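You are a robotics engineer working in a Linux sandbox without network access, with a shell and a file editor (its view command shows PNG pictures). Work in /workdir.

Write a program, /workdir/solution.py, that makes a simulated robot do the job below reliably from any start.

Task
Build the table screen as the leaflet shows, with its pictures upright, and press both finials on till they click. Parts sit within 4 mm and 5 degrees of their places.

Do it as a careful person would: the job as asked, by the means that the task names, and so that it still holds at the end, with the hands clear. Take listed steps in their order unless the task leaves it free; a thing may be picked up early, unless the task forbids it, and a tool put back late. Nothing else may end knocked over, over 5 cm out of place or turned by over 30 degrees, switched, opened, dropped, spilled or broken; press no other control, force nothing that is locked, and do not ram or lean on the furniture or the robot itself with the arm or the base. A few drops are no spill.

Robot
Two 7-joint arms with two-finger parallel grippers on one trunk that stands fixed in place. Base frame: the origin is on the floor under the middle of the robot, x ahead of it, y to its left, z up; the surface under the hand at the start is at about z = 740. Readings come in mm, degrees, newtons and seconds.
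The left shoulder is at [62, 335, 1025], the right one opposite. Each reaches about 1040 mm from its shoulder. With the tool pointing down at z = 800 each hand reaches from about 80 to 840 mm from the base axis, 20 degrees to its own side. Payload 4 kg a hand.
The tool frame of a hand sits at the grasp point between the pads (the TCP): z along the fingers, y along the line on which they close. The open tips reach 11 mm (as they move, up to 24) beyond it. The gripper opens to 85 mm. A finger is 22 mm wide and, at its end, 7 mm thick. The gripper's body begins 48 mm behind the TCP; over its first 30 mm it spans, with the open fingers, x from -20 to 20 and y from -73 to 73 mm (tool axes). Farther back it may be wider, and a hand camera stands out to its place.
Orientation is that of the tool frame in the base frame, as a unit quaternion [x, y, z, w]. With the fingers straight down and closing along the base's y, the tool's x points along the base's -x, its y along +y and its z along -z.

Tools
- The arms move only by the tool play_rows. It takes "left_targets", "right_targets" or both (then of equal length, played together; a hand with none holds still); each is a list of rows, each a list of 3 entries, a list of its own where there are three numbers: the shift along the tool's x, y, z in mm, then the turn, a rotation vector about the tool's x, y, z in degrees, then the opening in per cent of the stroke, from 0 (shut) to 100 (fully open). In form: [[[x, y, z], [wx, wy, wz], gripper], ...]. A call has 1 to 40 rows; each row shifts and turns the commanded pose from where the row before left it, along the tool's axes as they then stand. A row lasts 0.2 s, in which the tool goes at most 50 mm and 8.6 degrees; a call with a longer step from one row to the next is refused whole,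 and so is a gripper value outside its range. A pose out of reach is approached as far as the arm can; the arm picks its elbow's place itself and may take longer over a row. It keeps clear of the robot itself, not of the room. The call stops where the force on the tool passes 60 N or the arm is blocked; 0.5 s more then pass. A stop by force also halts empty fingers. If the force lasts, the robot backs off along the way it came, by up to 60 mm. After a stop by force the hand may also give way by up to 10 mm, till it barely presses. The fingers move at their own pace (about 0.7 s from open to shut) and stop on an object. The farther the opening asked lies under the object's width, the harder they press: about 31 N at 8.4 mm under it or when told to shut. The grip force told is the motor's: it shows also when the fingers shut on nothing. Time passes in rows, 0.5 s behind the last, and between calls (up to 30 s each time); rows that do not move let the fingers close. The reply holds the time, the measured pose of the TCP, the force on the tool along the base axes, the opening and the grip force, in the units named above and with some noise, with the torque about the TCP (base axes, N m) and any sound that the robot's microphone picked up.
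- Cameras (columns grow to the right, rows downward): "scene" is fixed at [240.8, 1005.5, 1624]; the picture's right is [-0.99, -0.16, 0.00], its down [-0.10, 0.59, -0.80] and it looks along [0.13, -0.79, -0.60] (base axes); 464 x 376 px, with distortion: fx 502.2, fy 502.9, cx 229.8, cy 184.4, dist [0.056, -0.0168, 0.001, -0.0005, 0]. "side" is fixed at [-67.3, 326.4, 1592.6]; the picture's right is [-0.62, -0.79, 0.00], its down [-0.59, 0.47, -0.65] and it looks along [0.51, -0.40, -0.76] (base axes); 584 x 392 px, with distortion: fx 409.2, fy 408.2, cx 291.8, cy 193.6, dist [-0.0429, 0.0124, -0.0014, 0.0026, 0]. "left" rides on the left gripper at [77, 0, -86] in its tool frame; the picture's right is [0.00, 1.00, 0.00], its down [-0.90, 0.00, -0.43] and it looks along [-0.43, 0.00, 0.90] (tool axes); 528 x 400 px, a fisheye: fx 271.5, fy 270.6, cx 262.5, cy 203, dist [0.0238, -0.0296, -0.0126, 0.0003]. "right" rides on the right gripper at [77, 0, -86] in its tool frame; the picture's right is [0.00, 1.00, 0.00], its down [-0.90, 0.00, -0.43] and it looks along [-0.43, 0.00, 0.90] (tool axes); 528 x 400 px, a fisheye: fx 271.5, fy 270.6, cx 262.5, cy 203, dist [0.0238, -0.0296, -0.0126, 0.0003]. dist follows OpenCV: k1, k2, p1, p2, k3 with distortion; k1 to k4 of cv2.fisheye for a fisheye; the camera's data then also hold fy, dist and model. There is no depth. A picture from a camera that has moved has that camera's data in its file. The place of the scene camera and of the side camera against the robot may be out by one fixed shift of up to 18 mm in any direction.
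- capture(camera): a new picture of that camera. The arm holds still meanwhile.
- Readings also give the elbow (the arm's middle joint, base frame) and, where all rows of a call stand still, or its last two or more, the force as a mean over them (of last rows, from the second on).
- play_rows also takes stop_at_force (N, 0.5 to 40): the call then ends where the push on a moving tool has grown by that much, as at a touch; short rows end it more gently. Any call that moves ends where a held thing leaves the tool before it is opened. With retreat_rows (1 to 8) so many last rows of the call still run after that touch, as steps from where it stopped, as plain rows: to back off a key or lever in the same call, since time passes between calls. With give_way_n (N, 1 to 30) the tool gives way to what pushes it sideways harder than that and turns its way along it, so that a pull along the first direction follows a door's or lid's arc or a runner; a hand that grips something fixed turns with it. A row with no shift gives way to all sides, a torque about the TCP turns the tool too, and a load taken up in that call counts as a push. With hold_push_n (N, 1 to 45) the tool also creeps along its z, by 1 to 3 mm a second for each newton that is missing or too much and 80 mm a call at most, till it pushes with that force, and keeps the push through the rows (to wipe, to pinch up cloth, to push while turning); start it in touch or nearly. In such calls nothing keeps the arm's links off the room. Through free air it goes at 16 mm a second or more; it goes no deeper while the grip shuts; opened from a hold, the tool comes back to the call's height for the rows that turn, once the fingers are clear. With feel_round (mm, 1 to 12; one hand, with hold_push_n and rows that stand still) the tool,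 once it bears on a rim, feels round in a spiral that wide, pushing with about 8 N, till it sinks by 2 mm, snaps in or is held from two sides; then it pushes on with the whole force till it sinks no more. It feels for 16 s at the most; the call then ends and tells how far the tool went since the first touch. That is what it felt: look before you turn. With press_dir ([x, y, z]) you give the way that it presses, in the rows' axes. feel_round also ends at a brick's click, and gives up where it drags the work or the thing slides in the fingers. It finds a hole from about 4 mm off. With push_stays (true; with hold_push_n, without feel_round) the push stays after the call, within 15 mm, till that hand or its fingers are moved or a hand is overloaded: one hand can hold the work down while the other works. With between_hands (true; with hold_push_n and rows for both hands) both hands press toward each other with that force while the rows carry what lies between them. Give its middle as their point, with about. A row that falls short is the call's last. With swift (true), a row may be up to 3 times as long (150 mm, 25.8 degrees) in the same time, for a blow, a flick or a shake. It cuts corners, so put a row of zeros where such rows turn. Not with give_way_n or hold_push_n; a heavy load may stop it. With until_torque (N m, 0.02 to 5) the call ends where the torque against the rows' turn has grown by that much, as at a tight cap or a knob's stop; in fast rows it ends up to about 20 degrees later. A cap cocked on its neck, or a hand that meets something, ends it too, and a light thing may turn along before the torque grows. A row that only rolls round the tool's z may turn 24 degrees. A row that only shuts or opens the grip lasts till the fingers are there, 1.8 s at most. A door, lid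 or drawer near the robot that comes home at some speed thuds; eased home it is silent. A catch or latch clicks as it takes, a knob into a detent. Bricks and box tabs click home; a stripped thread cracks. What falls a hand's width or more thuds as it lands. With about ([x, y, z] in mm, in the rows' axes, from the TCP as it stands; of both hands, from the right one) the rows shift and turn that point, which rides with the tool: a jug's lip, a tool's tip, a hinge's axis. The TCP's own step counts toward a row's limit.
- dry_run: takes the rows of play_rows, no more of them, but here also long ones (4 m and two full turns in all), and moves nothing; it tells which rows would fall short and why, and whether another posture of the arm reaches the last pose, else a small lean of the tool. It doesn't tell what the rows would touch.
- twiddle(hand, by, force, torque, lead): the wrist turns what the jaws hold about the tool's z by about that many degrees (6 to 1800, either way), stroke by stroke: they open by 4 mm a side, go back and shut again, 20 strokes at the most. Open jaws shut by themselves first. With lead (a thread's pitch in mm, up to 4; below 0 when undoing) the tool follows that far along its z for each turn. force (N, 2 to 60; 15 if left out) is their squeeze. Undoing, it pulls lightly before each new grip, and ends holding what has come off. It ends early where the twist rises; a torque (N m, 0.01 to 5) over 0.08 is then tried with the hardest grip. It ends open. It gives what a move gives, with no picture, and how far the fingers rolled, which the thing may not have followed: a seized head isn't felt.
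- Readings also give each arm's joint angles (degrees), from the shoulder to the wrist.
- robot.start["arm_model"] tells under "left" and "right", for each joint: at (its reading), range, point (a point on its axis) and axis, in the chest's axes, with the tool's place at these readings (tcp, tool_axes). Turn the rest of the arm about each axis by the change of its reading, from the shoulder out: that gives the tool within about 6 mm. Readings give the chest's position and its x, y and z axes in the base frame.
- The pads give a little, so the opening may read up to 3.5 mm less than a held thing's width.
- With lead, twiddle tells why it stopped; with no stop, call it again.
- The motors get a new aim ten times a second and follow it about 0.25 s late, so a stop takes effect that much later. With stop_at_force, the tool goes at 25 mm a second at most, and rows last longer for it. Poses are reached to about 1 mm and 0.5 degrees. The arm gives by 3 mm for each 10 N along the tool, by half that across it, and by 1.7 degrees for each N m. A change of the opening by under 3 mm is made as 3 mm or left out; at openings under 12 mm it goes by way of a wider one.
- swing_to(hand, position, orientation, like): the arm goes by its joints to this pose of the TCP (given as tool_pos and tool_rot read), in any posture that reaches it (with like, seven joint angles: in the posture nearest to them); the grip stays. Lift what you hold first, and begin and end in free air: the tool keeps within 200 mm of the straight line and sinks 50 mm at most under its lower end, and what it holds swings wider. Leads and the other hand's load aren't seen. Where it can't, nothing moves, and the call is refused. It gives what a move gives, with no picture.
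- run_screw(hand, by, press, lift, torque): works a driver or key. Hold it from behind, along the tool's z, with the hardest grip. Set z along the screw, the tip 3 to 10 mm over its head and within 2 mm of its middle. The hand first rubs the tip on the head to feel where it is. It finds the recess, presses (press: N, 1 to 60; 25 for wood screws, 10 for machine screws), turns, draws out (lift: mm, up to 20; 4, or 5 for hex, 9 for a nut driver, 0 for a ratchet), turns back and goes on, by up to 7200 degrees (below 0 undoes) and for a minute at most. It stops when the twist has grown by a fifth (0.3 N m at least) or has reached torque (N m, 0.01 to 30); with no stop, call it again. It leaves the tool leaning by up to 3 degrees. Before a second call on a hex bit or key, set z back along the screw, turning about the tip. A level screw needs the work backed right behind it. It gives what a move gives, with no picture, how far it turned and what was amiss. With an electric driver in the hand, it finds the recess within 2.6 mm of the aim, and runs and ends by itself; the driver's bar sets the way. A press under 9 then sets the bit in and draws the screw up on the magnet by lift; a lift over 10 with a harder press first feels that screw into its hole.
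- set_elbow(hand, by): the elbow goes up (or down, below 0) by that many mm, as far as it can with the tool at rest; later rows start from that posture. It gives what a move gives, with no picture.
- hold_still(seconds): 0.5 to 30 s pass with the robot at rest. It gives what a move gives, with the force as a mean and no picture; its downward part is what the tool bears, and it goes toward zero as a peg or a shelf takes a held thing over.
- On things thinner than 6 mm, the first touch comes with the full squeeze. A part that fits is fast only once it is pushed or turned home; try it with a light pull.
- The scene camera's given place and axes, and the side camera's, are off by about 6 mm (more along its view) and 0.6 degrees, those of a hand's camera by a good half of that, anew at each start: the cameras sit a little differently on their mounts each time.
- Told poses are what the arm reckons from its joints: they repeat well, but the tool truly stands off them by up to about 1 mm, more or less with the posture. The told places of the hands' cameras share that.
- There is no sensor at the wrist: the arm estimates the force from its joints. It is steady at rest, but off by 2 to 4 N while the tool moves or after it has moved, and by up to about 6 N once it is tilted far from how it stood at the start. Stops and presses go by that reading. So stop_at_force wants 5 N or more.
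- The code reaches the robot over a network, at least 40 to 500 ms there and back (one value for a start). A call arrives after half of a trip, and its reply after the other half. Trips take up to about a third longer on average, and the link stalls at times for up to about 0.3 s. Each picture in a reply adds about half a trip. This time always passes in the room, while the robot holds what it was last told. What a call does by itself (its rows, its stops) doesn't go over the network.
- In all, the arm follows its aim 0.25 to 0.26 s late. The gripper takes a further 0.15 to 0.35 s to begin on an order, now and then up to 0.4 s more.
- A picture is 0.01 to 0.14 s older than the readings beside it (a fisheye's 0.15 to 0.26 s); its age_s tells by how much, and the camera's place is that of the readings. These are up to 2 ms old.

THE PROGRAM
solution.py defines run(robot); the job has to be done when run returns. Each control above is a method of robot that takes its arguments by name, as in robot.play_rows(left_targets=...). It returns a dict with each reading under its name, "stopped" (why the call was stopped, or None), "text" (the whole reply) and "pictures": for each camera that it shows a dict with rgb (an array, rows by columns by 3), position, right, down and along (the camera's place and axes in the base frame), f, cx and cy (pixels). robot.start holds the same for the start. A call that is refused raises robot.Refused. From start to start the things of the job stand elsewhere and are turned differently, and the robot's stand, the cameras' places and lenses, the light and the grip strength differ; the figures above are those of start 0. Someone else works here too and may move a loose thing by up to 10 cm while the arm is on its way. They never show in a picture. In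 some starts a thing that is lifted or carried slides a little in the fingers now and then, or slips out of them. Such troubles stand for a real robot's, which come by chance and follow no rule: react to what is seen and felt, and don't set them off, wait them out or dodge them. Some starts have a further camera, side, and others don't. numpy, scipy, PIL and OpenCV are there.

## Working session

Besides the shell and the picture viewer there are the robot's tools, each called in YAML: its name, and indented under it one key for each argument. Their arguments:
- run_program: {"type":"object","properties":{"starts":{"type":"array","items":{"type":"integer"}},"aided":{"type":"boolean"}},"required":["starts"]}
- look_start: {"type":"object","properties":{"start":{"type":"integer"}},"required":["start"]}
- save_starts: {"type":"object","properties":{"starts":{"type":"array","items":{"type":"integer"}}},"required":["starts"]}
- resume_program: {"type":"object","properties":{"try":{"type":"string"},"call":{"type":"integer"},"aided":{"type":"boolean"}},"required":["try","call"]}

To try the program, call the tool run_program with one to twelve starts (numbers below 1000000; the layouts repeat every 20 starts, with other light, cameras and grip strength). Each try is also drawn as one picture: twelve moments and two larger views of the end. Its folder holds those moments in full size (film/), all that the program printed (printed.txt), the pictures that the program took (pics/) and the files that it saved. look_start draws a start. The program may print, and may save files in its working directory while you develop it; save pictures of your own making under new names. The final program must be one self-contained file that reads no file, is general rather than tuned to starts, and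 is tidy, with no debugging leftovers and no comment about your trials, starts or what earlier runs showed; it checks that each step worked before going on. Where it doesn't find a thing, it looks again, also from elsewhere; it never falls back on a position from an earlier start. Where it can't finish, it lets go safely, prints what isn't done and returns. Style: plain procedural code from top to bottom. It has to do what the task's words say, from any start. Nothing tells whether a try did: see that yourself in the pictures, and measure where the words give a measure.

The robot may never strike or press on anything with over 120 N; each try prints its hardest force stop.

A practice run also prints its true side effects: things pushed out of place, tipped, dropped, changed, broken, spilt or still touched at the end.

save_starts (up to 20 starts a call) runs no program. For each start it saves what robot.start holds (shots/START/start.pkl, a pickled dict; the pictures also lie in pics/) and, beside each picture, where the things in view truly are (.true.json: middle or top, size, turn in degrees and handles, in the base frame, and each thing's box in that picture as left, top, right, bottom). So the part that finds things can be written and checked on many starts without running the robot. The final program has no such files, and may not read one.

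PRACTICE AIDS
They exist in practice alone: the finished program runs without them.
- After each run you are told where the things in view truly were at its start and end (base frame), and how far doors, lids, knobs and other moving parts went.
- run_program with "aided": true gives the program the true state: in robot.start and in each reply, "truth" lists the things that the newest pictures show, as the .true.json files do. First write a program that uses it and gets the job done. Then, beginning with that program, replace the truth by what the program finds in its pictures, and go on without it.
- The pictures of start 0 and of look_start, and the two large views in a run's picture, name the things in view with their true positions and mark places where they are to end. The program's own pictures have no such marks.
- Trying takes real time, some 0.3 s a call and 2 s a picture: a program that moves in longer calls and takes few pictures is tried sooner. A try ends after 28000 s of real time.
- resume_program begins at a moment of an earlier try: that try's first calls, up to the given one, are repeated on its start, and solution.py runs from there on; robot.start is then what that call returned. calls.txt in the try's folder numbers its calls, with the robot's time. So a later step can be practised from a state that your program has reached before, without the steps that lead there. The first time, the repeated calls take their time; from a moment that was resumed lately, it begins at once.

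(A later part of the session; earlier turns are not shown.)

View /workdir/v/a.png

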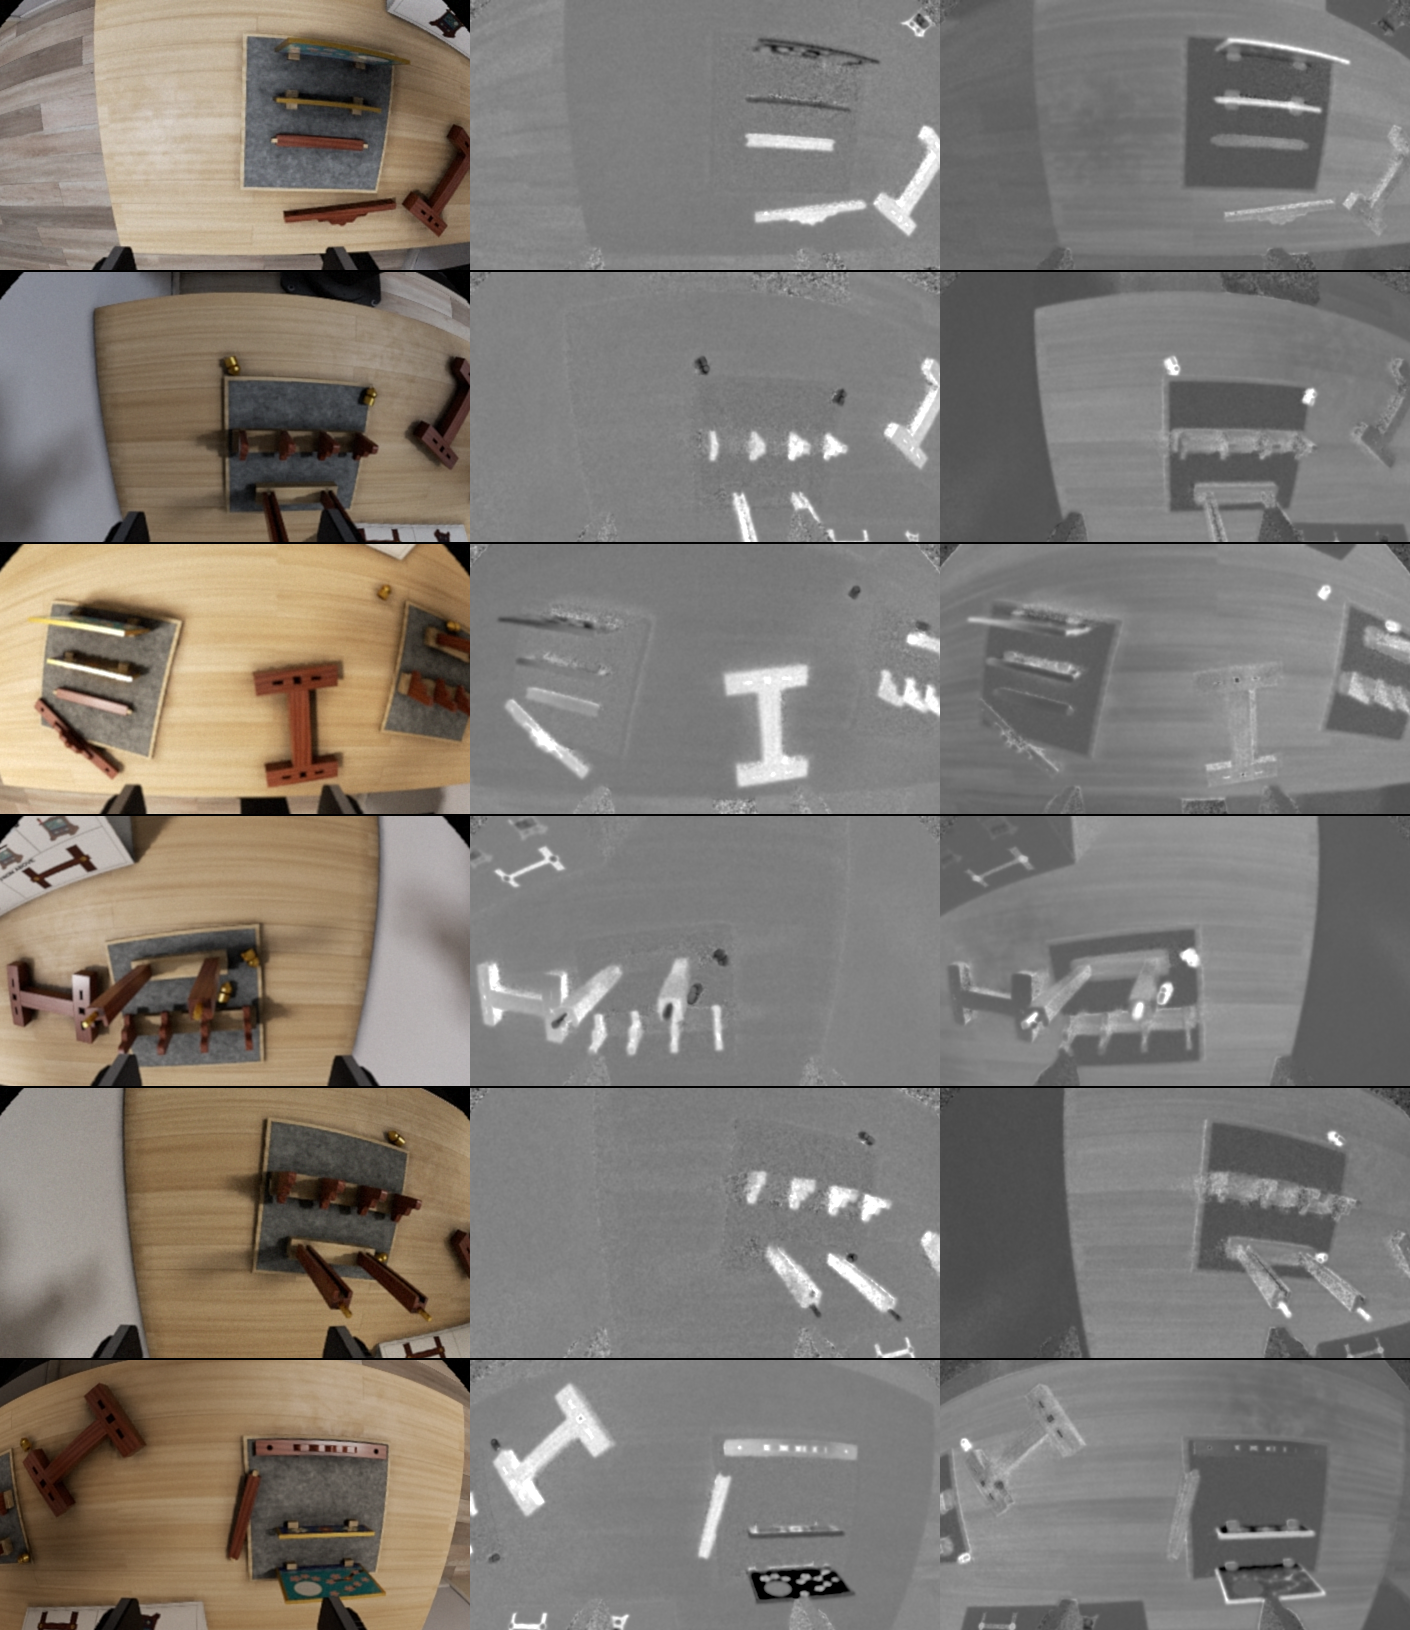

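```bash
cd /workdir; python3 - <<'E'
import re
s=open('src/a_shapes.py').read()
s=s.replace('''from scipy.spatial import ConvexHull''','''from scipy.ndimage import distance_transform_edt
from scipy.spatial import ConvexHull''')
s=s.replace('''    "leaflet": shape([slab([(-96.5, 0), (96.5, 265), (96.5, 0)], 210, PAPER)], 12.0),
    "table": shape([box((230, 1100), (-800, 900), (-30, 0), PALE)], 2000.0),
}
''','''    "leaflet": shape([slab([(-96.5, 0), (36, 265), (38, 264), (-94.5, 0)], 210, PAPER),
                      slab([(-90, 0), (20, 215), (96.5, 0)], 130, NOTHING)], 12.0),
    "table": shape([box((200, 1150), (-800, 900), (-30, 0), PALE)], 2000.0),
    "wall": shape([box((-300, 1150), (-30, 0), (0, 900), NOTHING)], 2000.0),
    "unseen things": shape([box((250, 900), (-700, 700), (0, 240), NOTHING)], 2000.0),
}

# Where the parts belong on the base, in the order of the leaflet, and where they wait on the boards.
SEATS = ([("brace", shift(80 * s, 28.5 * t, 33) @ turn(z=90 * t)) for s in SIDES for t in SIDES]
         + [("post", shift(80 * s, 0, 33) @ turn(z=90 + 90 * s)) for s in SIDES]
         + [("narrow panel", shift(z=33)), ("middle rail", shift(z=73)), ("plum panel", shift(z=87)),
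            ("top rail", shift(z=193))] + [("finial", shift(83 * s, 0, 205)) for s in SIDES])
RACKS = {"post board": [("brace", shift(-23.3, y, 25)) for y in (93, 31, -31, -93)]
         + [("post", shift(69.5, y, 30) @ turn(z=180)) for y in (50, -50)],
         "panel board": [("narrow panel", shift(25, 0, 9) @ turn(z=90)), ("plum panel", shift(95, 0, 9) @ turn(z=90))]}

# How each kind of thing may lie about, and the turns that leave it looking the same.
RESTS = {"brace": [turn(x=90), turn(x=-90)], "post": [turn(y=90) @ turn(z=a) for a in (0, 90, 180, 270)],
         "narrow panel": [turn(x=90)], "plum panel": [turn(x=90)], "middle rail": [turn(), turn(x=90)],
         "top rail": [turn(), turn(x=97)], "finial": [turn(y=90), turn()]}
HALF_TURNS = [turn(), turn(z=180)]
ALIKE = {"base": HALF_TURNS, "narrow panel": HALF_TURNS, "plum panel": HALF_TURNS, "top rail": HALF_TURNS,
         "middle rail": HALF_TURNS + [shift(z=14) @ turn(x=180), shift(z=14) @ turn(y=180)],
         "finial": [turn(z=a) for a in range(0, 360, 15)]}
''')
s=s.replace('''def thing(kind, pose):''','''@lru_cache(maxsize=None)
def fingertip_shape(width):
    half, tip = width / 2, tip_reach(width)
    rounded = mirrored([(11, tip - 37), (11, tip - 5), (10.3, tip - 2.5), (8.5, tip - 0.7), (6, tip)])
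    return shape([solid([(x, s * y, z) for y in (half, half + 6.5) for x, z in rounded], ROBOT) for s in SIDES], 1.5)


def thing(kind, pose):''')
s=s.replace('''def depth_in(item, points):''','''def among(item, items):
    return any(item is one for one in items)


def likest(item, pose):
    """Of the poses in which the item would look as it does, the one nearest to the given pose."""
    return min((item["pose"] @ same for same in ALIKE.get(item["kind"], [turn()])), key=lambda one: gap(one, pose)[1])


def depth_in(item, points):''')
open('src/a_shapes.py','w').write(s)

s=open('src/b_vision.py').read()
s=s.replace('''def project(view, points):''','''def to_rays(view, pixels):
    angles = np.linspace(0, 1.25, 50)
    flat = (pixels - view["centre"]) / view["focus"]
    bent = angles * np.polyval(np.r_[view["lens"][::-1], 1.0], angles ** 2)
    angle = np.interp(np.linalg.norm(flat, axis=1), bent, angles)
    return np.c_[unit(flat) * np.sin(angle)[:, None], np.cos(angle)] @ view["pose"][:3, :3].T


def project(view, points):''')
s=s.rstrip('\n')+'''


def fit(views, items, others, freedoms, rounds=((9, 6, 4), (3, 2, 2))):
    """Moves items and cameras till the items' edges meet the pictures; gives the share met for each item.

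    A freedom is (members, pivot, spread): the members move together about the pivot's axes, or each about
    its own if there is none. An item with a view of its own is looked for in that view alone."""
    members = views + items
    first = [member["pose"] for member in members]
    moves = [[k for k, freedom in enumerate(freedoms) if among(member, freedom[0])] for member in members]
    pivots = [None if pivot is None else (pivot, inverse(pivot)) for _, pivot, _ in freedoms]
    spread = np.maximum(np.concatenate([freedom[2] for freedom in freedoms]), 1e-3)
    links = [(v, len(views) + i) for v, view in enumerate(views) for i, item in enumerate(items)
             if item.get("view", view) is view]

    def poses_for(numbers):
        steps, poses = [nudge(step) for step in numbers.reshape(-1, 6)], []
        for pose, chosen in zip(first, moves):
            for k in chosen:
                pose = pose @ steps[k] if pivots[k] is None else pivots[k][0] @ steps[k] @ pivots[k][1] @ pose
            poses.append(pose)
        return np.array(poses)

    def seen_as(numbers):
        poses = poses_for(numbers)
        return inverse(poses[[v for v, _ in links]]) @ poses[[i for _, i in links]]

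    numbers, present = None, [item for item in items if "view" not in item]
    present += [other for other in others if not among(other, items)]
    for reaches in rounds:
        pairs = [(members[v], outline(members[v], members[i], present)) for v, i in links]
        numbers, tally = adjust(pairs, seen_as, spread, reaches, numbers)
        for member, pose in zip(members, poses_for(numbers)):
            member["pose"] = pose
    owners = np.array([i for _, i in links]) - len(views)
    return [tally[owners == i, 0].sum() / (tally[owners == i, 1].sum() + 8) for i in range(len(items))]
'''
s=s.replace('''    items = [item] + [one for one in others + [view["gripper"]] if one is not item]
''','''    items = [item] + [one for one in others + [view["gripper"]] if one is not item and "view" not in item]
''')
open('src/b_vision.py','w').write(s)
E
cat > src/d_finding.py <<'E'


# ---------------------------------------------------------------- finding things

MAIN_STUFF = {"post board": FELT, "panel board": FELT, "leaflet": PAPER, "finial": BRASS,
              "narrow panel": ENAMEL, "plum panel": ENAMEL}
FLAT = ("table", "wall", "post board", "panel board", "unseen things")
WHOLE_TABLE = (190, 1000), (-720, 720)
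ON_TABLE = np.array([8, 8, 0, 0, 0, 5.0])
MATCH = 0.42


def grid(xs, ys, height):
    x, y = np.meshgrid(xs, ys)
    return np.dstack([x, y, np.full(x.shape, float(height))])


def learn_table_looks(view):
    pixels = project(view, grid(np.arange(350, 650, 8), np.arange(-450, 550, 8), TABLE))
    looks = sample(view["looks"], pixels)[in_picture(view, pixels) & (pixels[..., 1] < 235)]
    low, high = np.percentile(looks[:, 2], [55, 90])
    arms[view["hand"]]["table looks"] = np.median(looks[(looks[:, 2] > low) & (looks[:, 2] < high)], axis=0)


def likeness(view, stuff):
    """For each pixel, from 0 to 1, how much it looks like this stuff. NOTHING stands for any grey."""
    bright, red, yellow = (view["looks"] - arms[view["hand"]]["table looks"]).transpose(2, 0, 1)
    grey = np.minimum(-yellow - 0.55, 1.8 - abs(red))
    level = {WOOD: red - 0.9, BRASS: (yellow - 0.7 * red - 1.7) / 1.5, NOTHING: grey * 1.6,
             FELT: np.minimum(grey * 1.6, -bright - 0.2), PAPER: np.minimum(grey * 1.6, bright + 2),
             ENAMEL: np.maximum(-red - 0.9, -yellow - 2.8)}[stuff]
    return np.clip(level, 0, 1).astype(np.float32)


def find_wall(view):
    """The wall begins where the table ends on the right."""
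    ys = np.arange(-850, -300, 4)
    pixels = project(view, grid(np.arange(380, 620, 10), ys, TABLE))
    seen = in_picture(view, pixels) & (pixels[..., 1] < 235)
    grey = (sample(likeness(view, NOTHING), pixels) * seen).sum(1)
    gain = np.cumsum(grey - 0.6 * seen.sum(1))
    return thing("wall", shift(0, ys[len(ys) - 1 - gain[::-1].argmax()], TABLE))


def unhidden(view, items):
    """The pixels in which neither the gripper nor one of the items shows."""
    rows, columns = view["rgb"].shape[:2]
    pixels = grid(np.arange(1.5, columns, 4), np.arange(1.5, rows, 4), 0)[..., :2]
    owner = cast(view["pose"][:3, 3], to_rays(view, pixels.reshape(-1, 2)), items + [view["gripper"]])[2]
    free = cv2.erode((owner < 0).reshape(pixels.shape[:2]).astype(np.float32), np.ones((2, 2)))
    return cv2.resize(free, (columns, rows))


def top_view(kind, rest, cell):
    """Points over and around a resting thing, with weights: above zero where its main stuff should show."""
    form = SHAPES[kind]
    pose = shift(*-carry(rest, form["middle"])[:2], -carry(rest, form["corners"])[:, 2].min()) @ rest
    span = np.arange(-form["radius"] - 4 * cell, form["radius"] + 4 * cell, cell / 2)
    points, eye = grid(span, span, 0), 1e5 * UP
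    distance, stuff, _ = (a.reshape(points.shape[:2]) for a in cast(eye, unit(points.reshape(-1, 3) - eye), [thing(kind, pose)]))
    inside = np.isin(stuff, [ENAMEL, BRASS] if kind.endswith("panel") else [MAIN_STUFF.get(kind, WOOD), DARK])
    away, nearest = distance_transform_edt(~inside, return_indices=True)
    points[..., 2] = (eye[2] - distance)[tuple(nearest)]
    around = (away > 1) & (away < 6)
    return pose, points[inside | around], (inside / inside.sum() - 0.7 * around / around.sum())[inside | around]


def search(kind, views, area, count):
    """The poses in which a resting thing of this kind would best explain colours that nothing known explains."""
    cell = np.clip(SHAPES[kind]["radius"] / 28, 2, 10)
    xs, ys = (np.arange(*limits, cell) for limits in area)
    known = [item for item in scene if item["kind"] not in FLAT]
    images = [(view, likeness(view, MAIN_STUFF.get(kind, WOOD)), unhidden(view, known)) for view in views]

    @lru_cache(maxsize=None)
    def evidence(level):
        points, total, weight = grid(xs, ys, TABLE + BOARD / 2 + level * 2.5 * cell), 0.0, 0.1
        for view, like, free in images:
            pixels = project(view, points)
            trust = sample(free, pixels) * in_picture(view, pixels) * (
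                400 / np.linalg.norm(points - view["pose"][:3, 3], axis=-1)) ** 2
            total, weight = total + trust * sample(like, pixels), weight + trust
        return (total / weight).astype(np.float32)

    peaks = []
    for rest in RESTS.get(kind, [turn()]):
        pose, points, weights = top_view(kind, rest, cell)
        levels, half = np.round(points[:, 2] / (2.5 * cell)), int(np.linalg.norm(points[:, :2], axis=1).max() / cell) + 1
        for yaw in range(0, 360, 20 if kind == "finial" else 5):
            columns, rows = (np.round(carry(turn(z=yaw), points)[:, :2] / cell).astype(int) + half).T
            score = 0.0
            for level in np.unique(levels):
                kernel = np.zeros((2 * half + 1,) * 2, np.float32)
                np.add.at(kernel, (rows, columns), weights * (levels == level))
                score = score + cv2.filter2D(evidence(level), -1, kernel, borderType=cv2.BORDER_CONSTANT)
            row, column = np.unravel_index(score.argmax(), score.shape)
            peaks.append((score.max(), shift(xs[column], ys[row], TABLE) @ turn(z=yaw) @ pose))
    peaks.sort(key=lambda peak: -peak[0])
    chosen = []
    for score, pose in peaks:
        item = thing(kind, pose)
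        if score > max(0.15, 0.6 * peaks[0][0]) and len(chosen) < count and all(
                np.any(np.array(gap(likest(item, other), other)) > (30, 25)) for other in chosen):
            chosen.append(pose)
    return [laid_down(kind, pose) for pose in chosen]


def laid_down(kind, pose):
    """A pose on the table, or on a board if the thing's middle is over one."""
    middle = np.r_[carry(pose, SHAPES[kind]["middle"])[:2], TABLE + 1]
    on_board = kind in RESTS and any(depth_in(item, middle[None])[0] < 0 for item in scene if item["kind"] in RACKS)
    return shift(z=BOARD * on_board) @ pose


def looseness(item):
    """A pivot in the item's middle and how far the item may be from its supposed pose."""
    pivot = item["pose"] @ shift(*item["shape"]["middle"])
    if item["kind"] not in RESTS:
        return pivot, ON_TABLE
    return pivot, np.array([3, 3, 3, 8, 8, 0] if item["kind"] == "finial" else [4, 4, 4, 3, 6, 6.0])


def nearest_views(views, point, count=5):
    seeing = [view for view in views if in_picture(view, project(view, point))]
    return sorted(seeing, key=lambda view: np.linalg.norm(view["pose"][:3, 3] - point))[:count]


def best_match(kind, views, guesses, riders=()):
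    """Fits a thing, with the parts that ride on it, from each guess. Gives the best, or None if it is poor."""
    best, best_share = None, MATCH if kind in RESTS or kind == "base" else 0.25
    for pose in guesses:
        item = thing(kind, pose)
        items = [item] + [thing(part, pose @ seat) for part, seat in riders]
        near = nearest_views(views, middle_of(item))
        if near:
            shares = fit(near, items, scene, [(items, *looseness(item))])
            item["share"] = (shares[0] + np.mean(shares[1:] or shares)) / 2
            if item["share"] > best_share and not any(
                    depth_in(other, middle_of(item)[None])[0] < 0 for other in scene if other["kind"] in RESTS):
                best, best_share = item, item["share"]
    return best


def calibrate(views):
    """Finds how each camera truly sits on its hand, from the fingertips and from things seen from several sides."""
    marks = [item for item in scene if item["kind"] in ("base", *RACKS)]
    tips = [{"shape": fingertip_shape(view["width"]), "pose": view["gripper"]["pose"], "view": view} for view in views]
    freedoms = [([item], None, ON_TABLE) for item in marks]
    freedoms += [([view], None, [0.4, 0.4, 0.4, 0.04, 0.04, 0.04]) for view in views]
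    for hand in HANDS:
        freedoms += [([view for view in views if view["hand"] == hand], None, [4, 4, 4, 0.5, 0.5, 0.5])]
        freedoms += [([tip for tip in tips if tip["view"]["hand"] == hand], None, [0.5, 0.5, 0.5, 0, 0, 0])]
    for tip, view in zip(tips, views):
        freedoms += [([tip], None, [0.2, 0.2, 0.2, 0, 0, 0])]
    shares = fit(views, marks + tips, scene, freedoms, ((14, 9, 6, 4), (4, 3, 2), (2, 2)))
    for hand, arm in arms.items():
        own = [tip for tip in tips if tip["view"]["hand"] == hand]
        arm["lens"] = nudge(np.mean([step_between(tip["view"]["told"], tip["view"]["pose"]) for tip in own], axis=0))
        arm["fingers"] = nudge(np.mean([step_between(tip["view"]["pose"], tip["pose"]) for tip in own], axis=0))
    for view in views:
        corrected(view)
    return shares
E
sed -i 's/return {"hand": hand, "told": told, "pose": told, "rgb": rgb, "looks": looks,/return {"hand": hand, "told": told, "pose": told, "rgb": rgb, "looks": looks, "width": width,/' src/b_vision.py
cat > tools/t4.py <<'E'
import sys; sys.path.insert(0,'/workdir/tools')
from dbg import *
m=module(); globals().update({k:v for k,v in m.__dict__.items() if not k.startswith('__')})
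NAME={'base':'screen base','brace':'carved brace','post':'grooved post','plum panel':'plum blossom panel','finial':'brass finial','leaflet':'screen leaflet'}
def err(it,truth):
    c=[t for t in truth if t['name']==NAME.get(it['kind'],it['kind'])]
    if not c: return 'no truth'
    p=middle_of(it); t=min(c,key=lambda t:np.linalg.norm(p-t['centre']))
    ax=it['pose'][:3,2] if it['kind']=='finial' else it['pose'][:3,0]
    per=180 if it['kind'] in ALIKE and it['kind']!='finial' else 360
    off=90 if it['kind'] in('leaflet','post board','panel board','brace') else 0
    return f"{p-t['centre']} yaw {(heading(ax)-t['yaw']-off+per/2)%per-per/2:.1f} tilt {np.degrees(np.arccos(min(1,it['pose'][2,2]))):.0f}/{t['tilt']}"
if __name__=='__main__':
  for s in map(int,sys.argv[1:]):
    L,F,V=load_run(m,rundir(s)); t0=time.time(); scene[:]=[thing('table',shift(z=TABLE))]
    truth=L[0][2]['truth']+[t for v in V for t in v['truth']]
    for v in F: learn_table_looks(v)
    scene.append(find_wall(F[1])); print('start',s,'wall',scene[-1]['pose'][1,3],[arms[h]['table looks'] for h in HANDS])
    if not V: continue
    views=V[:4]+V[7:11]
    for kind in('base','post board','panel board','leaflet'):
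        it=best_match(kind,views,search(kind,views,WHOLE_TABLE,5),RACKS.get(kind,()))
        if it: scene.append(it); print('  ',kind,round(it['share'],2),err(it,truth),round(time.time()-t0,1))
        else: print('  ',kind,'NOT FOUND')
    sh=calibrate(views); print('  cal',np.round(sh,2),round(time.time()-t0,1))
    for h in HANDS: print('     ',step_between(np.eye(4),arms[h]['lens']),step_between(np.eye(4),inverse(arms[h]['lens']@arms[h]['fingers'])))
    for it in scene[2:]: print('  ',it['kind'],err(it,truth))
E
python3 tools/t4.py 0 3 8 17
```

```text
start 0 wall -590.0 [array([12.43,  0.23,  2.73], dtype=float32), array([11.78,  0.44,  2.67], dtype=float32)]
   base NOT FOUND
   post board 0.4 [-2.49  5.1   0.  ] yaw 0.3 tilt 0/0 1.7
   panel board NOT FOUND
   leaflet NOT FOUND
  cal [0.68 0.68 0.66 0.53 0.55 0.66 0.6  0.44 0.56] 5.2
      [ 0.71  1.97 -1.12 -0.36  0.11  0.3 ] [ 76.53  -0.22 -84.56 -20.01 -19.96  88.37]
      [-3.18  1.83  0.83 -0.11 -0.45 -0.09] [ 76.77  -0.34 -84.86 -20.   -20.    88.42]
   post board [-1.   -0.24 -0.  ] yaw -0.3 tilt 0/0
start 3 wall -646.0 [array([12.14, -0.07,  2.09], dtype=float32), array([12.38,  0.09,  2.03], dtype=float32)]
   base NOT FOUND
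   post board 0.39 [ 2.97 -0.34  0.  ] yaw 0.6 tilt 0/0 1.6
   panel board NOT FOUND
   leaflet NOT FOUND
  cal [0.72 0.63 0.64 0.5  0.55 0.55 0.54 0.43 0.51] 4.9
      [-0.68  2.52 -1.7   0.    0.32 -0.29] [ 76.75   0.07 -84.43 -19.96 -19.99  88.4 ]
      [-2.55 -1.34 -2.66  0.22  0.05  0.08] [ 76.48   0.08 -84.31 -19.98 -19.98  88.42]
   post board [ 0.55 -0.96 -0.  ] yaw -0.0 tilt 0/0
start 8 wall -494.0 [array([11.92,  0.18,  2.59], dtype=float32), array([11.78,  0.12,  2.58], dtype=float32)]
start 17 wall -546.0 [array([11.93, -0.37,  2.83], dtype=float32), array([12.09, -0.11,  2.2 ], dtype=float32)]
```

```bash
cd /workdir; cat > /tmp/t.py <<'E'
import sys; sys.path.insert(0,'/workdir/tools')
from t4 import *
L,F,V=load_run(m,rundir(0)); scene[:]=[thing('table',shift(z=TABLE))]
truth=L[0][2]['truth']+[t for v in V for t in v['truth']]
for v in F: learn_table_looks(v)
views=V[:4]+V[7:11]; ims=[]
for kind in('base','panel board','leaflet'):
    G=search(kind,views,WHOLE_TABLE,3)
    for g in G:
        it=thing(kind,g); print(kind,err(it,truth)); near=nearest_views(views,middle_of(it))
        print('   ',fit(near,[it],scene,[([it],*looseness(it))]),err(it,truth))
        if g is G[0]: ims+=[draw(m,v,[it],scene,1) for v in near[:3]]
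pack(ims)
E
python3 /tmp/t.py
```

```text
base [-1.05  0.43  0.52] yaw 2.0 tilt 0/0
    [np.float64(0.23172464061509093)] [1.28 1.43 0.52] yaw -0.0 tilt 0/0
panel board [  -8.01 -576.54    0.5 ] yaw -179.0 tilt 0/0
    [np.float64(0.16289501100160017)] [  -9.93 -576.25    0.5 ] yaw -179.2 tilt 0/0
panel board [  -1.93 -576.54    0.5 ] yaw -89.0 tilt 0/0
    [np.float64(0.14956213659433334)] [  -9.41 -580.62    0.5 ] yaw -88.8 tilt 0/0
panel board [  -1.93 -570.46    0.5 ] yaw 86.0 tilt 0/0
    [np.float64(0.18174625454292387)] [  -9.63 -568.55    0.5 ] yaw 91.1 tilt 0/0
leaflet [-291.06 -671.94   -0.5 ] yaw -109.0 tilt 0/0
    [np.float64(0.37362637362637363)] [-297.15 -678.25   -0.5 ] yaw -108.5 tilt 0/0
leaflet [-281.54 -614.86   -0.5 ] yaw 71.0 tilt 0/0
    [np.float64(0.00980392156862745)] [-281.48 -611.75   -0.5 ] yaw 68.9 tilt 0/0
leaflet [-272.03 -633.89   -0.5 ] yaw -84.0 tilt 0/0
    [np.float64(0.024793388429752067)] [-272.66 -641.69   -0.5 ] yaw -87.7 tilt 0/0
```

View /workdir/v/a.png

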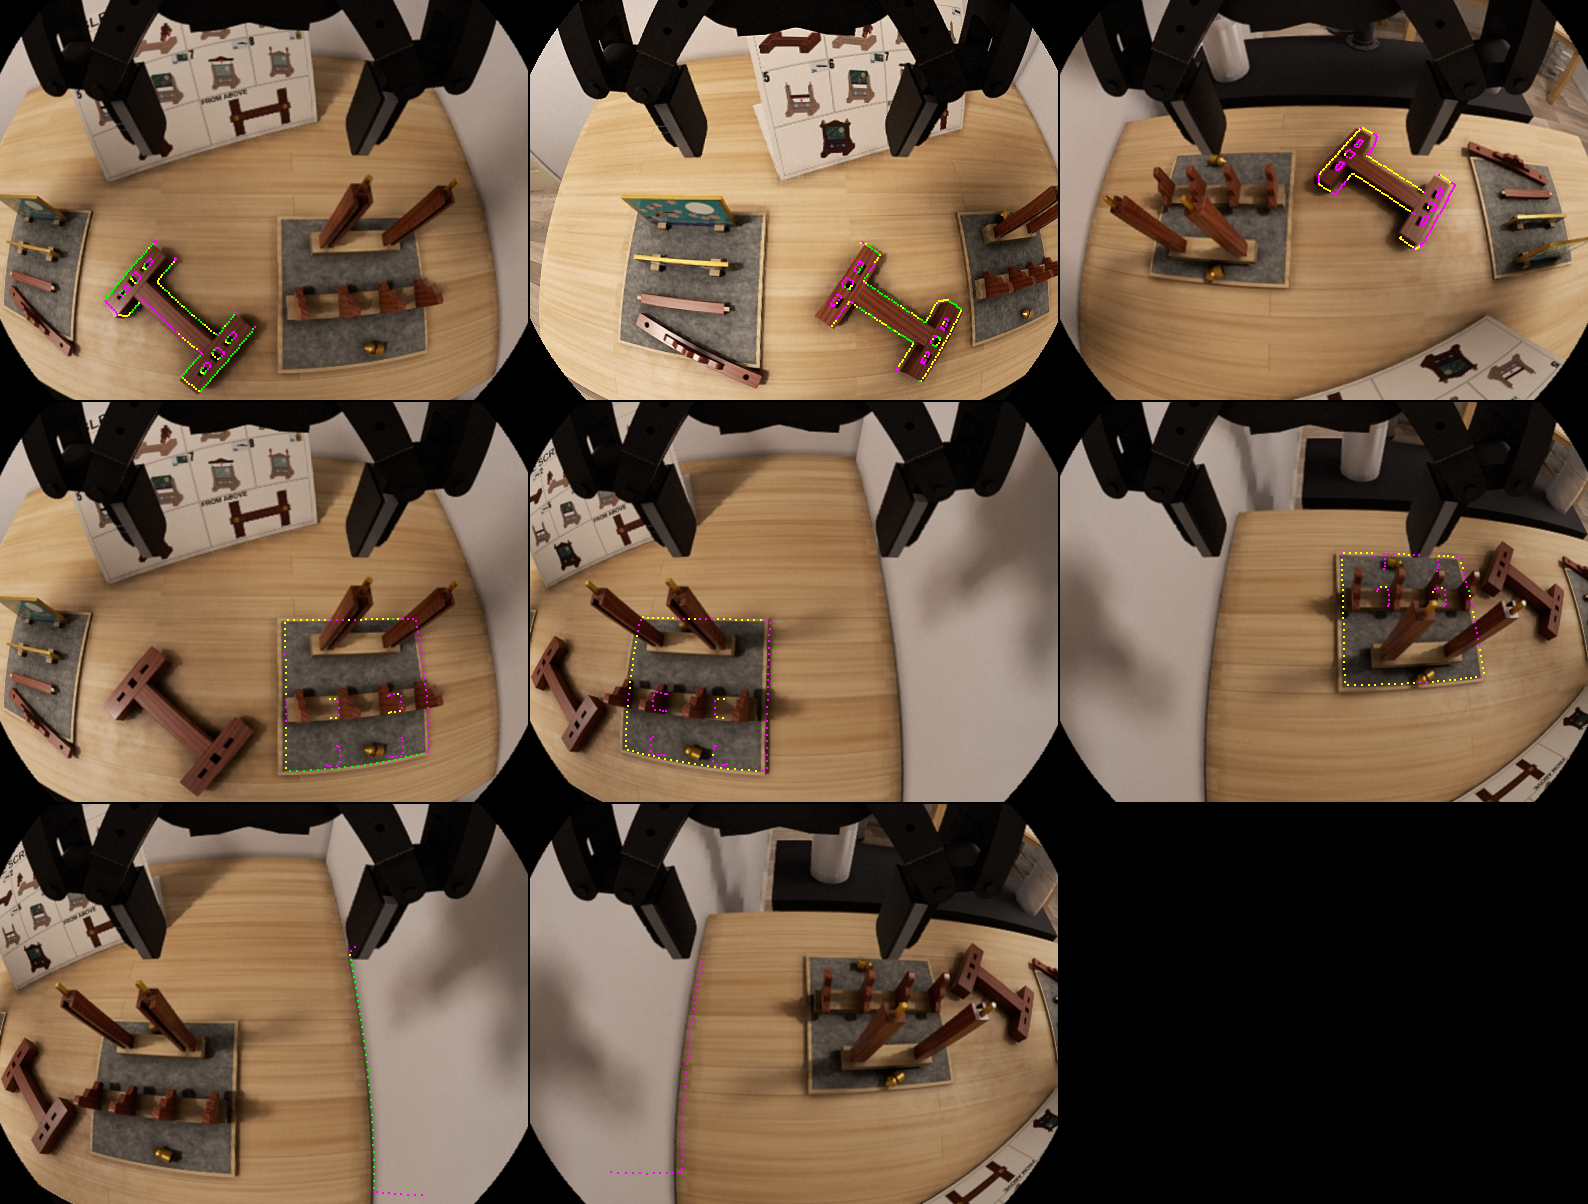

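```bash
cd /workdir; python3 - <<'E'
s=open('src/d_finding.py').read()
s=s.replace('''FLAT = ("table", "wall", "post board", "panel board", "unseen things")
''','')
s=s.replace('''    level = {WOOD: red - 0.9, BRASS: (yellow - 0.7 * red - 1.7) / 1.5, NOTHING: grey * 1.6,
             FELT: np.minimum(grey * 1.6, -bright - 0.2), PAPER: np.minimum(grey * 1.6, bright + 2),
             ENAMEL: np.maximum(-red - 0.9, -yellow - 2.8)}[stuff]''','''    level = {WOOD: red - 0.9, BRASS: (yellow - 0.7 * red - 1.7) / 1.5, FELT: grey,
             PAPER: np.minimum(grey, bright + 2.2), ENAMEL: np.maximum(-red - 0.9, -yellow - 3.5)}[stuff]''')
s=s.replace("grey = np.minimum(-yellow - 0.55, 1.8 - abs(red))","grey = 1.6 * np.minimum(-yellow - 0.55, 1.8 - abs(red))")
s=s.replace(" NOTHING stands for any grey.","").replace("likeness(view, NOTHING)","likeness(view, FELT)")
s=s.replace('''    around = (away > 1) & (away < 6)
''','''    inside &= points[..., 2] < 110
    around = (away > 1) & (away < 6) & (points[..., 2] < 110)
''')
s=s.replace('''    known = [item for item in scene if item["kind"] not in FLAT]
''','''    known = [item for item in scene if item["kind"] not in ("table", *(RACKS if kind not in RACKS else ()))]
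''')
open('src/d_finding.py','w').write(s)
s=open('tools/t4.py').read()
s=s.replace('''    for kind in('base','post board','panel board','leaflet'):
''','''    scene.append(thing('base',search('base',views,WHOLE_TABLE,1)[0])); print('  cal',np.round(calibrate(views),2))
    for h in HANDS: print('     ',step_between(np.eye(4),arms[h]['lens']))
    for kind in('leaflet','post board','panel board'):
''')
s=s.replace('''    for it in scene[2:]: print('  ',it['kind'],err(it,truth))''','''    for it in scene[2:]: print('  ',it['kind'],err(it,truth))
    parts=[thing(k,b['pose']@seat) for b in scene if b['kind'] in RACKS for k,seat in RACKS[b['kind']]]; scene.extend(parts)
    for it in parts:
        sh=fit(nearest_views(views,middle_of(it)),[it],scene,[([it],*looseness(it))]); print('  ',it['kind'],round(sh[0],2),err(it,truth))
    for kind in('top rail','middle rail','finial','finial'):
        G=search(kind,views,WHOLE_TABLE,5); it=best_match(kind,views,G)
        if it: scene.append(it); print('  ',kind,len(G),round(it['share'],2),err(it,truth),round(time.time()-t0,1))
        else: print('  ',kind,len(G),'NOT FOUND')
    pickle.dump(([(i['kind'],i['pose']) for i in scene],{h:(arms[h]['lens'],arms[h]['fingers'],arms[h]['table looks']) for h in HANDS}),open(f'/workdir/v/scene{s}.pkl','wb'))''')
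open('tools/t4.py','w').write(s)
E
python3 tools/t4.py 0 3
```

```text
start 0 wall -590.0 [array([12.43,  0.23,  2.73], dtype=float32), array([11.78,  0.44,  2.67], dtype=float32)]
  cal [0.66 0.68 0.66 0.52 0.55 0.65 0.59 0.43 0.55]
      [ 0.96  2.21 -1.   -0.24  0.08  0.29]
      [-2.92  1.71  1.92 -0.08 -0.5   0.02]
   leaflet 0.72 [ 3.18  0.89 -0.5 ] yaw -0.2 tilt 0/0 2.1
   post board 0.81 [ 0.24 -0.35  0.  ] yaw -0.3 tilt 0/0 4.0
   panel board 0.7 [ 0.64 -0.21  0.5 ] yaw -0.2 tilt 0/0 5.2
  cal [0.65 0.71 0.69 0.69 0.66 0.53 0.55 0.65 0.59 0.44 0.55] 6.3
      [ 1.05  2.21 -2.03 -0.27  0.1   0.3 ] [ 76.2   -0.57 -83.75 -20.01 -19.96  88.37]
      [-2.42  2.02  1.04 -0.07 -0.57  0.07] [ 76.99  -0.72 -85.01 -20.   -20.    88.42]
   base [-0.06 -0.75  0.53] yaw -0.2 tilt 0/0
   leaflet [ 3.18  0.89 -0.5 ] yaw -0.2 tilt 0/0
   post board [-0.24 -0.74 -0.  ] yaw -0.4 tilt 0/0
   panel board [0.46 0.39 0.5 ] yaw -0.2 tilt 0/0
   brace 0.87 [-0.21 -0.2   1.34] yaw -0.6 tilt 1/0
   brace 0.9 [ 0.41 -0.4   1.42] yaw -0.3 tilt 1/0
   brace 0.86 [ 0.11 -0.26  1.52] yaw 0.2 tilt 1/0
   brace 0.91 [-0.25 -0.32  1.54] yaw 0.9 tilt 1/0
   post 0.83 [ 0.2  -0.76 -0.58] yaw -3.9 tilt 0/0
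   post 0.84 [ 0.52 -0.5   2.15] yaw 0.4 tilt 0/0
   narrow panel 0.7 [ 1.31 -0.95  2.56] yaw -0.2 tilt 2/0
   plum panel 0.76 [ 0.53 -0.22  2.04] yaw -0.3 tilt 0/0
   top rail 5 0.69 [1.18 0.21 0.12] yaw -0.1 tilt 0/0 9.3
   middle rail 2 0.82 [ 0.42 -0.23 -1.84] yaw -0.3 tilt 2/0 10.9
   finial 5 0.79 [ 0.28 -0.65  1.64] yaw 0.9 tilt 85/90 13.9
   finial 5 0.59 [-0.88 -5.26  6.  ] yaw -132.7 tilt 7/90 16.9
start 3 wall -646.0 [array([12.14, -0.07,  2.09], dtype=float32), array([12.38,  0.09,  2.03], dtype=float32)]
  cal [0.68 0.64 0.64 0.48 0.55 0.55 0.55 0.43 0.51]
      [-0.9   2.66 -1.15  0.16  0.37 -0.38]
      [-2.09 -1.31 -1.95  0.21 -0.01  0.12]
   leaflet 0.72 [ 5.26 -2.26 -0.5 ] yaw 0.2 tilt 0/0 2.1
   post board 0.82 [ 1.05 -1.6   0.  ] yaw -0.1 tilt 0/0 3.9
   panel board 0.76 [-0.2   0.08  0.5 ] yaw 0.5 tilt 0/0 5.1
  cal [0.67 0.72 0.71 0.63 0.64 0.48 0.55 0.55 0.54 0.43 0.51] 6.2
      [-0.37  2.91 -2.51  0.15  0.31 -0.29] [ 76.55  -0.19 -83.74 -19.96 -19.99  88.4 ]
      [-2.08 -1.08 -2.78  0.23  0.01  0.03] [ 76.63  -0.33 -84.12 -19.98 -19.98  88.42]
   base [ 0.03 -0.81  0.52] yaw -0.0 tilt 0/0
   leaflet [ 5.26 -2.26 -0.5 ] yaw 0.2 tilt 0/0
   post board [ 0.72 -1.62 -0.  ] yaw 0.0 tilt 0/0
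   panel board [0.23 0.72 0.5 ] yaw 0.5 tilt 0/0
   brace 0.86 [ 1.25 -1.67  0.64] yaw 1.4 tilt 1/0
   brace 0.87 [ 1.29 -1.68  1.2 ] yaw -1.7 tilt 0/0
   brace 0.84 [ 1.31 -1.97  1.72] yaw -0.7 tilt 1/0
   brace 0.89 [ 0.86 -2.35  0.91] yaw 2.7 tilt 2/0
   post 0.89 [ 0.81 -1.44  2.23] yaw 0.9 tilt 0/0
   post 0.9 [ 0.64 -1.87  2.18] yaw -0.7 tilt 0/0
   narrow panel 0.89 [-0.05  0.17  1.81] yaw 0.5 tilt 1/0
   plum panel 0.9 [ 0.01 -0.21  2.17] yaw 0.5 tilt 0/0
   top rail 5 0.73 [0.27 0.55 0.08] yaw -0.2 tilt 7/8 9.2
   middle rail 2 0.74 [-0.75  0.26  1.33] yaw 0.7 tilt 96/0 10.7
   finial 5 0.74 [ 1.26 -1.78  2.98] yaw 1.1 tilt 94/90 13.8
   finial 5 0.6 [-3.36 -1.7   2.93] yaw -161.7 tilt 60/90 16.8
```

```bash
cd /workdir; cat > /tmp/t.py <<'E'
import sys; sys.path.insert(0,'/workdir/tools')
from t4 import *
for s in (0,1,2,3,4,5,6,7,9,10):
    L,F,V=load_run(m,rundir(s)); scene[:]=[thing('table',shift(z=TABLE))]
    for v in F: learn_table_looks(v)
    scene.append(find_wall(F[1]))
    views=V[:4]+V[7:11]
    scene.append(thing('base',search('base',views,WHOLE_TABLE,1)[0])); calibrate(V)
    B=scene[-1]
    for h in HANDS:
        mt=np.mean([step_between(v['reading'],v['told']) for v in views if v['hand']==h],0)[:3]
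        res=[]
        for vs in ([v for v in views if v['hand']==h],[v for v in V if v['hand']==h and not among(v,views)]):
            O=[];W=[]
            for v in vs:
                e=outline(v,B,scene); T=inverse(v['pose'])@B['pose']; q,n,f,off=find_edges(v,e,T,2)
                k=f&(abs(e['change'][:,1])>.8); sg=-np.sign(e['change'][:,1]); O+=list((off*sg)[k])
                if k.sum():
                    ln=q[k][:,None]+np.arange(-6,6.1,.5)[None,:,None]*(n*sg[:,None])[k][:,None]; g=sample(v['rgb'],ln)[...,1]; W+=list((g[:,-3]-g[:,2])/(g[:,13]-g[:,11]+1e-3))
            res+=[np.median(O),np.median(W)]
        print(s,h,mt,step_between(np.eye(4),inverse(arms[h]['lens']@arms[h]['fingers']))[:3]-mt,'out-offset,width far/near',np.round(res,2))
E
python3 /tmp/t.py
```

```text
0 left [ 76.87  -0.08 -85.05] [-0.15 -0.45  0.23] out-offset,width far/near [-0.49  1.65 -0.65  1.56]
0 right [ 76.82   0.03 -85.81] [ 0.02 -0.35 -0.1 ] out-offset,width far/near [-0.12  2.13 -0.28  1.99]
1 left [ 76.77  -0.13 -85.14] [-0.15 -0.3   0.19] out-offset,width far/near [-0.17  2.49 -0.17  2.03]
1 right [ 76.69  -0.03 -85.85] [-0.02 -0.17  0.43] out-offset,width far/near [-0.13  2.08 -0.47  1.84]
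2 left [ 76.79   0.01 -85.36] [ 0.01 -0.24  0.37] out-offset,width far/near [-0.32  2.75 -0.28  2.41]
2 right [ 76.94  -0.17 -85.89] [-0.22 -0.14  0.09] out-offset,width far/near [-0.27  1.43 -0.12  1.64]
3 left [ 76.9    0.02 -85.44] [-0.22 -0.1   0.07] out-offset,width far/near [-0.23  1.89 -0.22  1.81]
3 right [ 76.74   0.12 -85.84] [-0.32 -0.12  0.28] out-offset,width far/near [-0.36  3.13 -0.68  2.64]
4 left [ 76.83  -0.05 -85.24] [-0.21 -0.05  0.19] out-offset,width far/near [-0.37  2.86 -0.19  2.56]
4 right [ 76.66  -0.01 -85.98] [ 0.27 -0.34  1.26] out-offset,width far/near [ 0.03  2.62 -0.22  2.32]
5 left [ 76.75   0.14 -85.38] [-0.13 -0.31  0.29] out-offset,width far/near [-0.25  2.79 -0.2   2.46]
5 right [ 76.86   0.   -85.91] [ 0.12 -0.18 -0.08] out-offset,width far/near [-0.01  2.36 -0.45  2.26]
6 left [ 76.94  -0.07 -85.3 ] [-0.21 -0.08  0.33] out-offset,width far/near [-0.25  1.99 -0.13  1.79]
6 right [ 76.81  -0.04 -85.88] [-0.16 -0.33 -0.09] out-offset,width far/near [-0.02  2.02 -0.33  1.79]
7 left [ 76.76  -0.01 -85.36] [-0.18 -0.12 -0.07] out-offset,width far/near [-0.29  2.4  -0.23  2.14]
7 right [ 76.87  -0.15 -85.91] [-0.3   0.02  0.04] out-offset,width far/near [-0.24  1.86 -0.35  1.86]
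9 left [ 76.9   -0.04 -85.29] [-0.46 -0.23  0.16] out-offset,width far/near [-0.28  2.34 -0.25  2.1 ]
9 right [ 76.83  -0.01 -85.94] [-0.25  0.01  0.89] out-offset,width far/near [-0.19  1.73 -0.25  1.81]
10 left [ 76.86   0.04 -85.56] [-0.15 -0.02 -0.18] out-offset,width far/near [-0.36  1.84 -0.25  1.65]
10 right [ 77.18  -0.   -85.78] [-0.47 -0.22  0.26] out-offset,width far/near [-0.17  2.77 -0.21  2.51]
```

```bash
cd /workdir; python3 - <<'E'
s=open('src/b_vision.py').read()
s=s.replace('''"rgb": rgb, "looks": looks,''','''"rgb": rgb, "light": 255 * (rgb / 255) ** 2.2, "looks": looks,''')
s=s.replace('''for image in (view["looks"], view["rgb"]))''','''for image in (view["looks"], view["light"]))''')
open('src/b_vision.py','w').write(s)
E
python3 /tmp/t.py
```

```text
0 left [ 76.87  -0.08 -85.05] [-0.31 -0.4   0.07] out-offset,width far/near [-0.4   1.66 -0.66  1.58]
0 right [ 76.82   0.03 -85.81] [ 0.06 -0.15 -0.49] out-offset,width far/near [-0.07  2.16 -0.35  2.03]
1 left [ 76.77  -0.13 -85.14] [-0.2 -0.3 -0.2] out-offset,width far/near [-0.07  2.62 -0.25  2.11]
1 right [ 76.69  -0.03 -85.85] [-0.1 -0.2  0. ] out-offset,width far/near [ 0.01  2.19 -0.58  1.93]
2 left [ 76.79   0.01 -85.36] [-0.04 -0.18 -0.38] out-offset,width far/near [-0.14  2.9  -0.21  2.53]
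2 right [ 76.94  -0.17 -85.89] [-0.17 -0.1  -0.2 ] out-offset,width far/near [-0.22  1.47 -0.07  1.68]
3 left [ 76.9    0.02 -85.44] [-0.2  -0.09 -0.31] out-offset,width far/near [-0.15  1.95 -0.22  1.89]
3 right [ 76.74   0.12 -85.84] [-0.17 -0.15 -0.55] out-offset,width far/near [-0.25  3.26 -0.68  2.72]
4 left [ 76.83  -0.05 -85.24] [-0.24 -0.06 -0.28] out-offset,width far/near [-0.23  2.99 -0.08  2.61]
4 right [ 76.66  -0.01 -85.98] [ 0.28 -0.37  0.6 ] out-offset,width far/near [ 0.09  2.64 -0.12  2.38]
5 left [ 76.75   0.14 -85.38] [ 0.01 -0.22 -0.43] out-offset,width far/near [-0.08  2.91 -0.23  2.55]
5 right [ 76.86   0.   -85.91] [ 0.17 -0.26 -0.92] out-offset,width far/near [ 0.02  2.38 -0.33  2.32]
6 left [ 76.94  -0.07 -85.3 ] [-0.2  -0.04 -0.07] out-offset,width far/near [-0.14  2.05 -0.09  1.84]
6 right [ 76.81  -0.04 -85.88] [-0.03 -0.28 -0.64] out-offset,width far/near [ 0.05  2.01 -0.26  1.81]
7 left [ 76.76  -0.01 -85.36] [-0.29 -0.18 -0.64] out-offset,width far/near [-0.12  2.53 -0.09  2.19]
7 right [ 76.87  -0.15 -85.91] [-0.28  0.05 -0.28] out-offset,width far/near [-0.07  1.88 -0.37  1.89]
9 left [ 76.9   -0.04 -85.29] [-0.54 -0.23 -0.23] out-offset,width far/near [-0.13  2.43 -0.24  2.14]
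9 right [ 76.83  -0.01 -85.94] [-0.24 -0.    0.65] out-offset,width far/near [-0.06  1.78 -0.25  1.79]
10 left [ 76.86   0.04 -85.56] [-0.14 -0.02 -0.35] out-offset,width far/near [-0.29  1.84 -0.25  1.67]
10 right [ 77.18  -0.   -85.78] [-0.43 -0.31 -0.21] out-offset,width far/near [-0.07  2.83 -0.23  2.57]
```

```bash
cd /workdir; ls runs/00[567]_start0/*.pkl | xargs -n1 basename | tr '\n' ' '; cat tools/t1.py | head -30; cat > /tmp/t.py <<'E'
import sys; sys.path.insert(0,'/workdir/tools')
from t4 import *
it=thing('middle rail',shift(406,301,749)@turn(z=-91)); out=[]
for f in sorted(glob.glob('runs/00[567]_start0/*.pkl')):
    try: v=oldview(m,f)
    except Exception as e: continue
    if v['hand']!='left': continue
    p=project(v,middle_of(it)); d=v['pose'][:3,3]-middle_of(it)
    if in_picture(v,p) and np.linalg.norm(d)<290: out.append((np.linalg.norm(d),f,d,v))
out.sort(key=lambda o:o[0]); ims=[]
for o in out[:8]:
    print(o[:3]); v=o[3]; p=project(v,carry(it['pose'],it['shape']['corners'])); a=p.min(0)-15; b=p.max(0)+15
    im=Image.fromarray(v['rgb'].astype(np.uint8)).crop([*a.astype(int),*b.astype(int)]); ims.append(im.resize((im.width*3,im.height*3),Image.BICUBIC).rotate(180))
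pack(ims)
E
python3 /tmp/t.py
```

```text
base_0.pkl base_1.pkl base_2.pkl base_3.pkl base_4.pkl base_5.pkl base_6.pkl base_7.pkl pan_0.pkl pan_1.pkl pan_10.pkl pan_11.pkl pan_12.pkl pan_2.pkl pan_3.pkl pan_4.pkl pan_5.pkl pan_6.pkl pan_7.pkl pan_8.pkl pan_9.pkl post_0.pkl post_1.pkl post_10.pkl post_11.pkl post_2.pkl post_3.pkl post_4.pkl post_5.pkl post_6.pkl post_7.pkl post_8.pkl post_9.pkl g0.pkl g100.pkl g12.pkl g25.pkl g50.pkl g75.pkl grip0.pkl grip1.pkl grip2.pkl br_in.pkl br_pre.pkl br_up.pkl br_up2.pkl brace0.pkl brace1.pkl brace2.pkl lb0.pkl lb1.pkl lb2.pkl lb3.pkl lb4.pkl lb5.pkl lb6.pkl lb7.pkl lb8.pkl po_in.pkl po_pre.pkl po_up.pkl post0.pkl post1.pkl post2.pkl post3.pkl post4.pkl post5.pkl rb0.pkl rb1.pkl rb2.pkl rb3.pkl rb4.pkl rb5.pkl rb6.pkl import sys; sys.path.insert(0,'tools')
from dbg import *
m=module(); globals().update({k:v for k,v in m.__dict__.items() if not k.startswith('__')})
cl=nudge([-0.1,2.27,-0.83,-0.16,0.37,0.09]); cr=nudge([-2.62,1.69,1.79,0.13,-0.65,0.46])
PB=shift(433,-275,740); NB=shift(441,300,740)@turn(z=-1)
S=[thing('table',shift(z=740)),thing('post board',PB),thing('panel board',NB),thing('base',shift(389,-7,740)@turn(z=53)),thing('top rail',shift(336,278,749)@turn(z=69)),thing('middle rail',shift(406,301,749)@turn(z=89)),
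 thing('narrow panel',NB@shift(25,0,9)@turn(z=90)),thing('plum panel',NB@shift(95,0,9)@turn(z=90)),thing('leaflet',shift(776,-10,740)@turn(z=19))]
S+=[thing('brace',PB@shift(-23.3,y,25)) for y in(-93,-31,31,93)]+[thing('post',PB@shift(69.5,y,30)@turn(z=180)) for y in(-50,50)]+[thing('finial',shift(340,-290,758)@turn(z=74)@turn(y=90)@shift(z=-14.5))]
d='runs/005_start0/'
V=[oldview(m,d+n+'.pkl') for n in ['base_0','base_3','base_7','pan_0','pan_1','pan_2','pan_4','pan_5','pan_8','post_0','post_2','post_3','post_4','post_6','post_9','post_10']]
for v in V: v['pose']=v['told']@(cl if v['hand']=='left' else cr)
for it in S[1:]:
    t=time.time(); p0=it['pose']; A=shift(*middle_of(it))
    x=None
    for reaches in((6,4,3),(2,2,2)):
        pairs=[(v,outline(v,it,S)) for v in V]
        x,tally=adjust(pairs,lambda x:[inverse(v['pose'])@A@nudge(x)@inverse(A)@p0 for v in V],np.array([10,10,5,3,3,10.]),reaches,x); it['pose']=A@nudge(x)@inverse(A)@p0
    print(it['kind'],x,tally.sum(0),(tally[:,0].sum()/tally[:,1].sum()).round(2),round(time.time()-t,1))
pack([draw(m,V[i],S[1:],S,2,(40,0,490,300)) for i in(1,4,5,8,12,15)])
(np.float64(176.60062287545875), 'runs/005_start0/pan_6.pkl', array([-42.9,  52.4, 163.1]))
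(np.float64(176.86746450379167), 'runs/005_start0/pan_3.pkl', array([-42.7,  -3.5, 171.6]))
(np.float64(177.37544925947336), 'runs/005_start0/pan_2.pkl', array([-101.3,   -1. ,  145.6]))
(np.float64(178.27748035015532), 'runs/005_start0/pan_7.pkl', array([ -0.9,  70.6, 163.7]))
(np.float64(192.06019889607532), 'runs/005_start0/pan_1.pkl', array([-80. ,  -1.4, 174.6]))
(np.float64(215.40821711346115), 'runs/005_start0/pan_4.pkl', array([-71. , -22.7, 202.1]))
(np.float64(283.5500837594656), 'runs/005_start0/pan_12.pkl', array([129.4,  -1. , 252.3]))
(np.float64(287.4621018499656), 'runs/006_start0/g100.pkl', array([ -32.3, -170.6,  229.1]))
```

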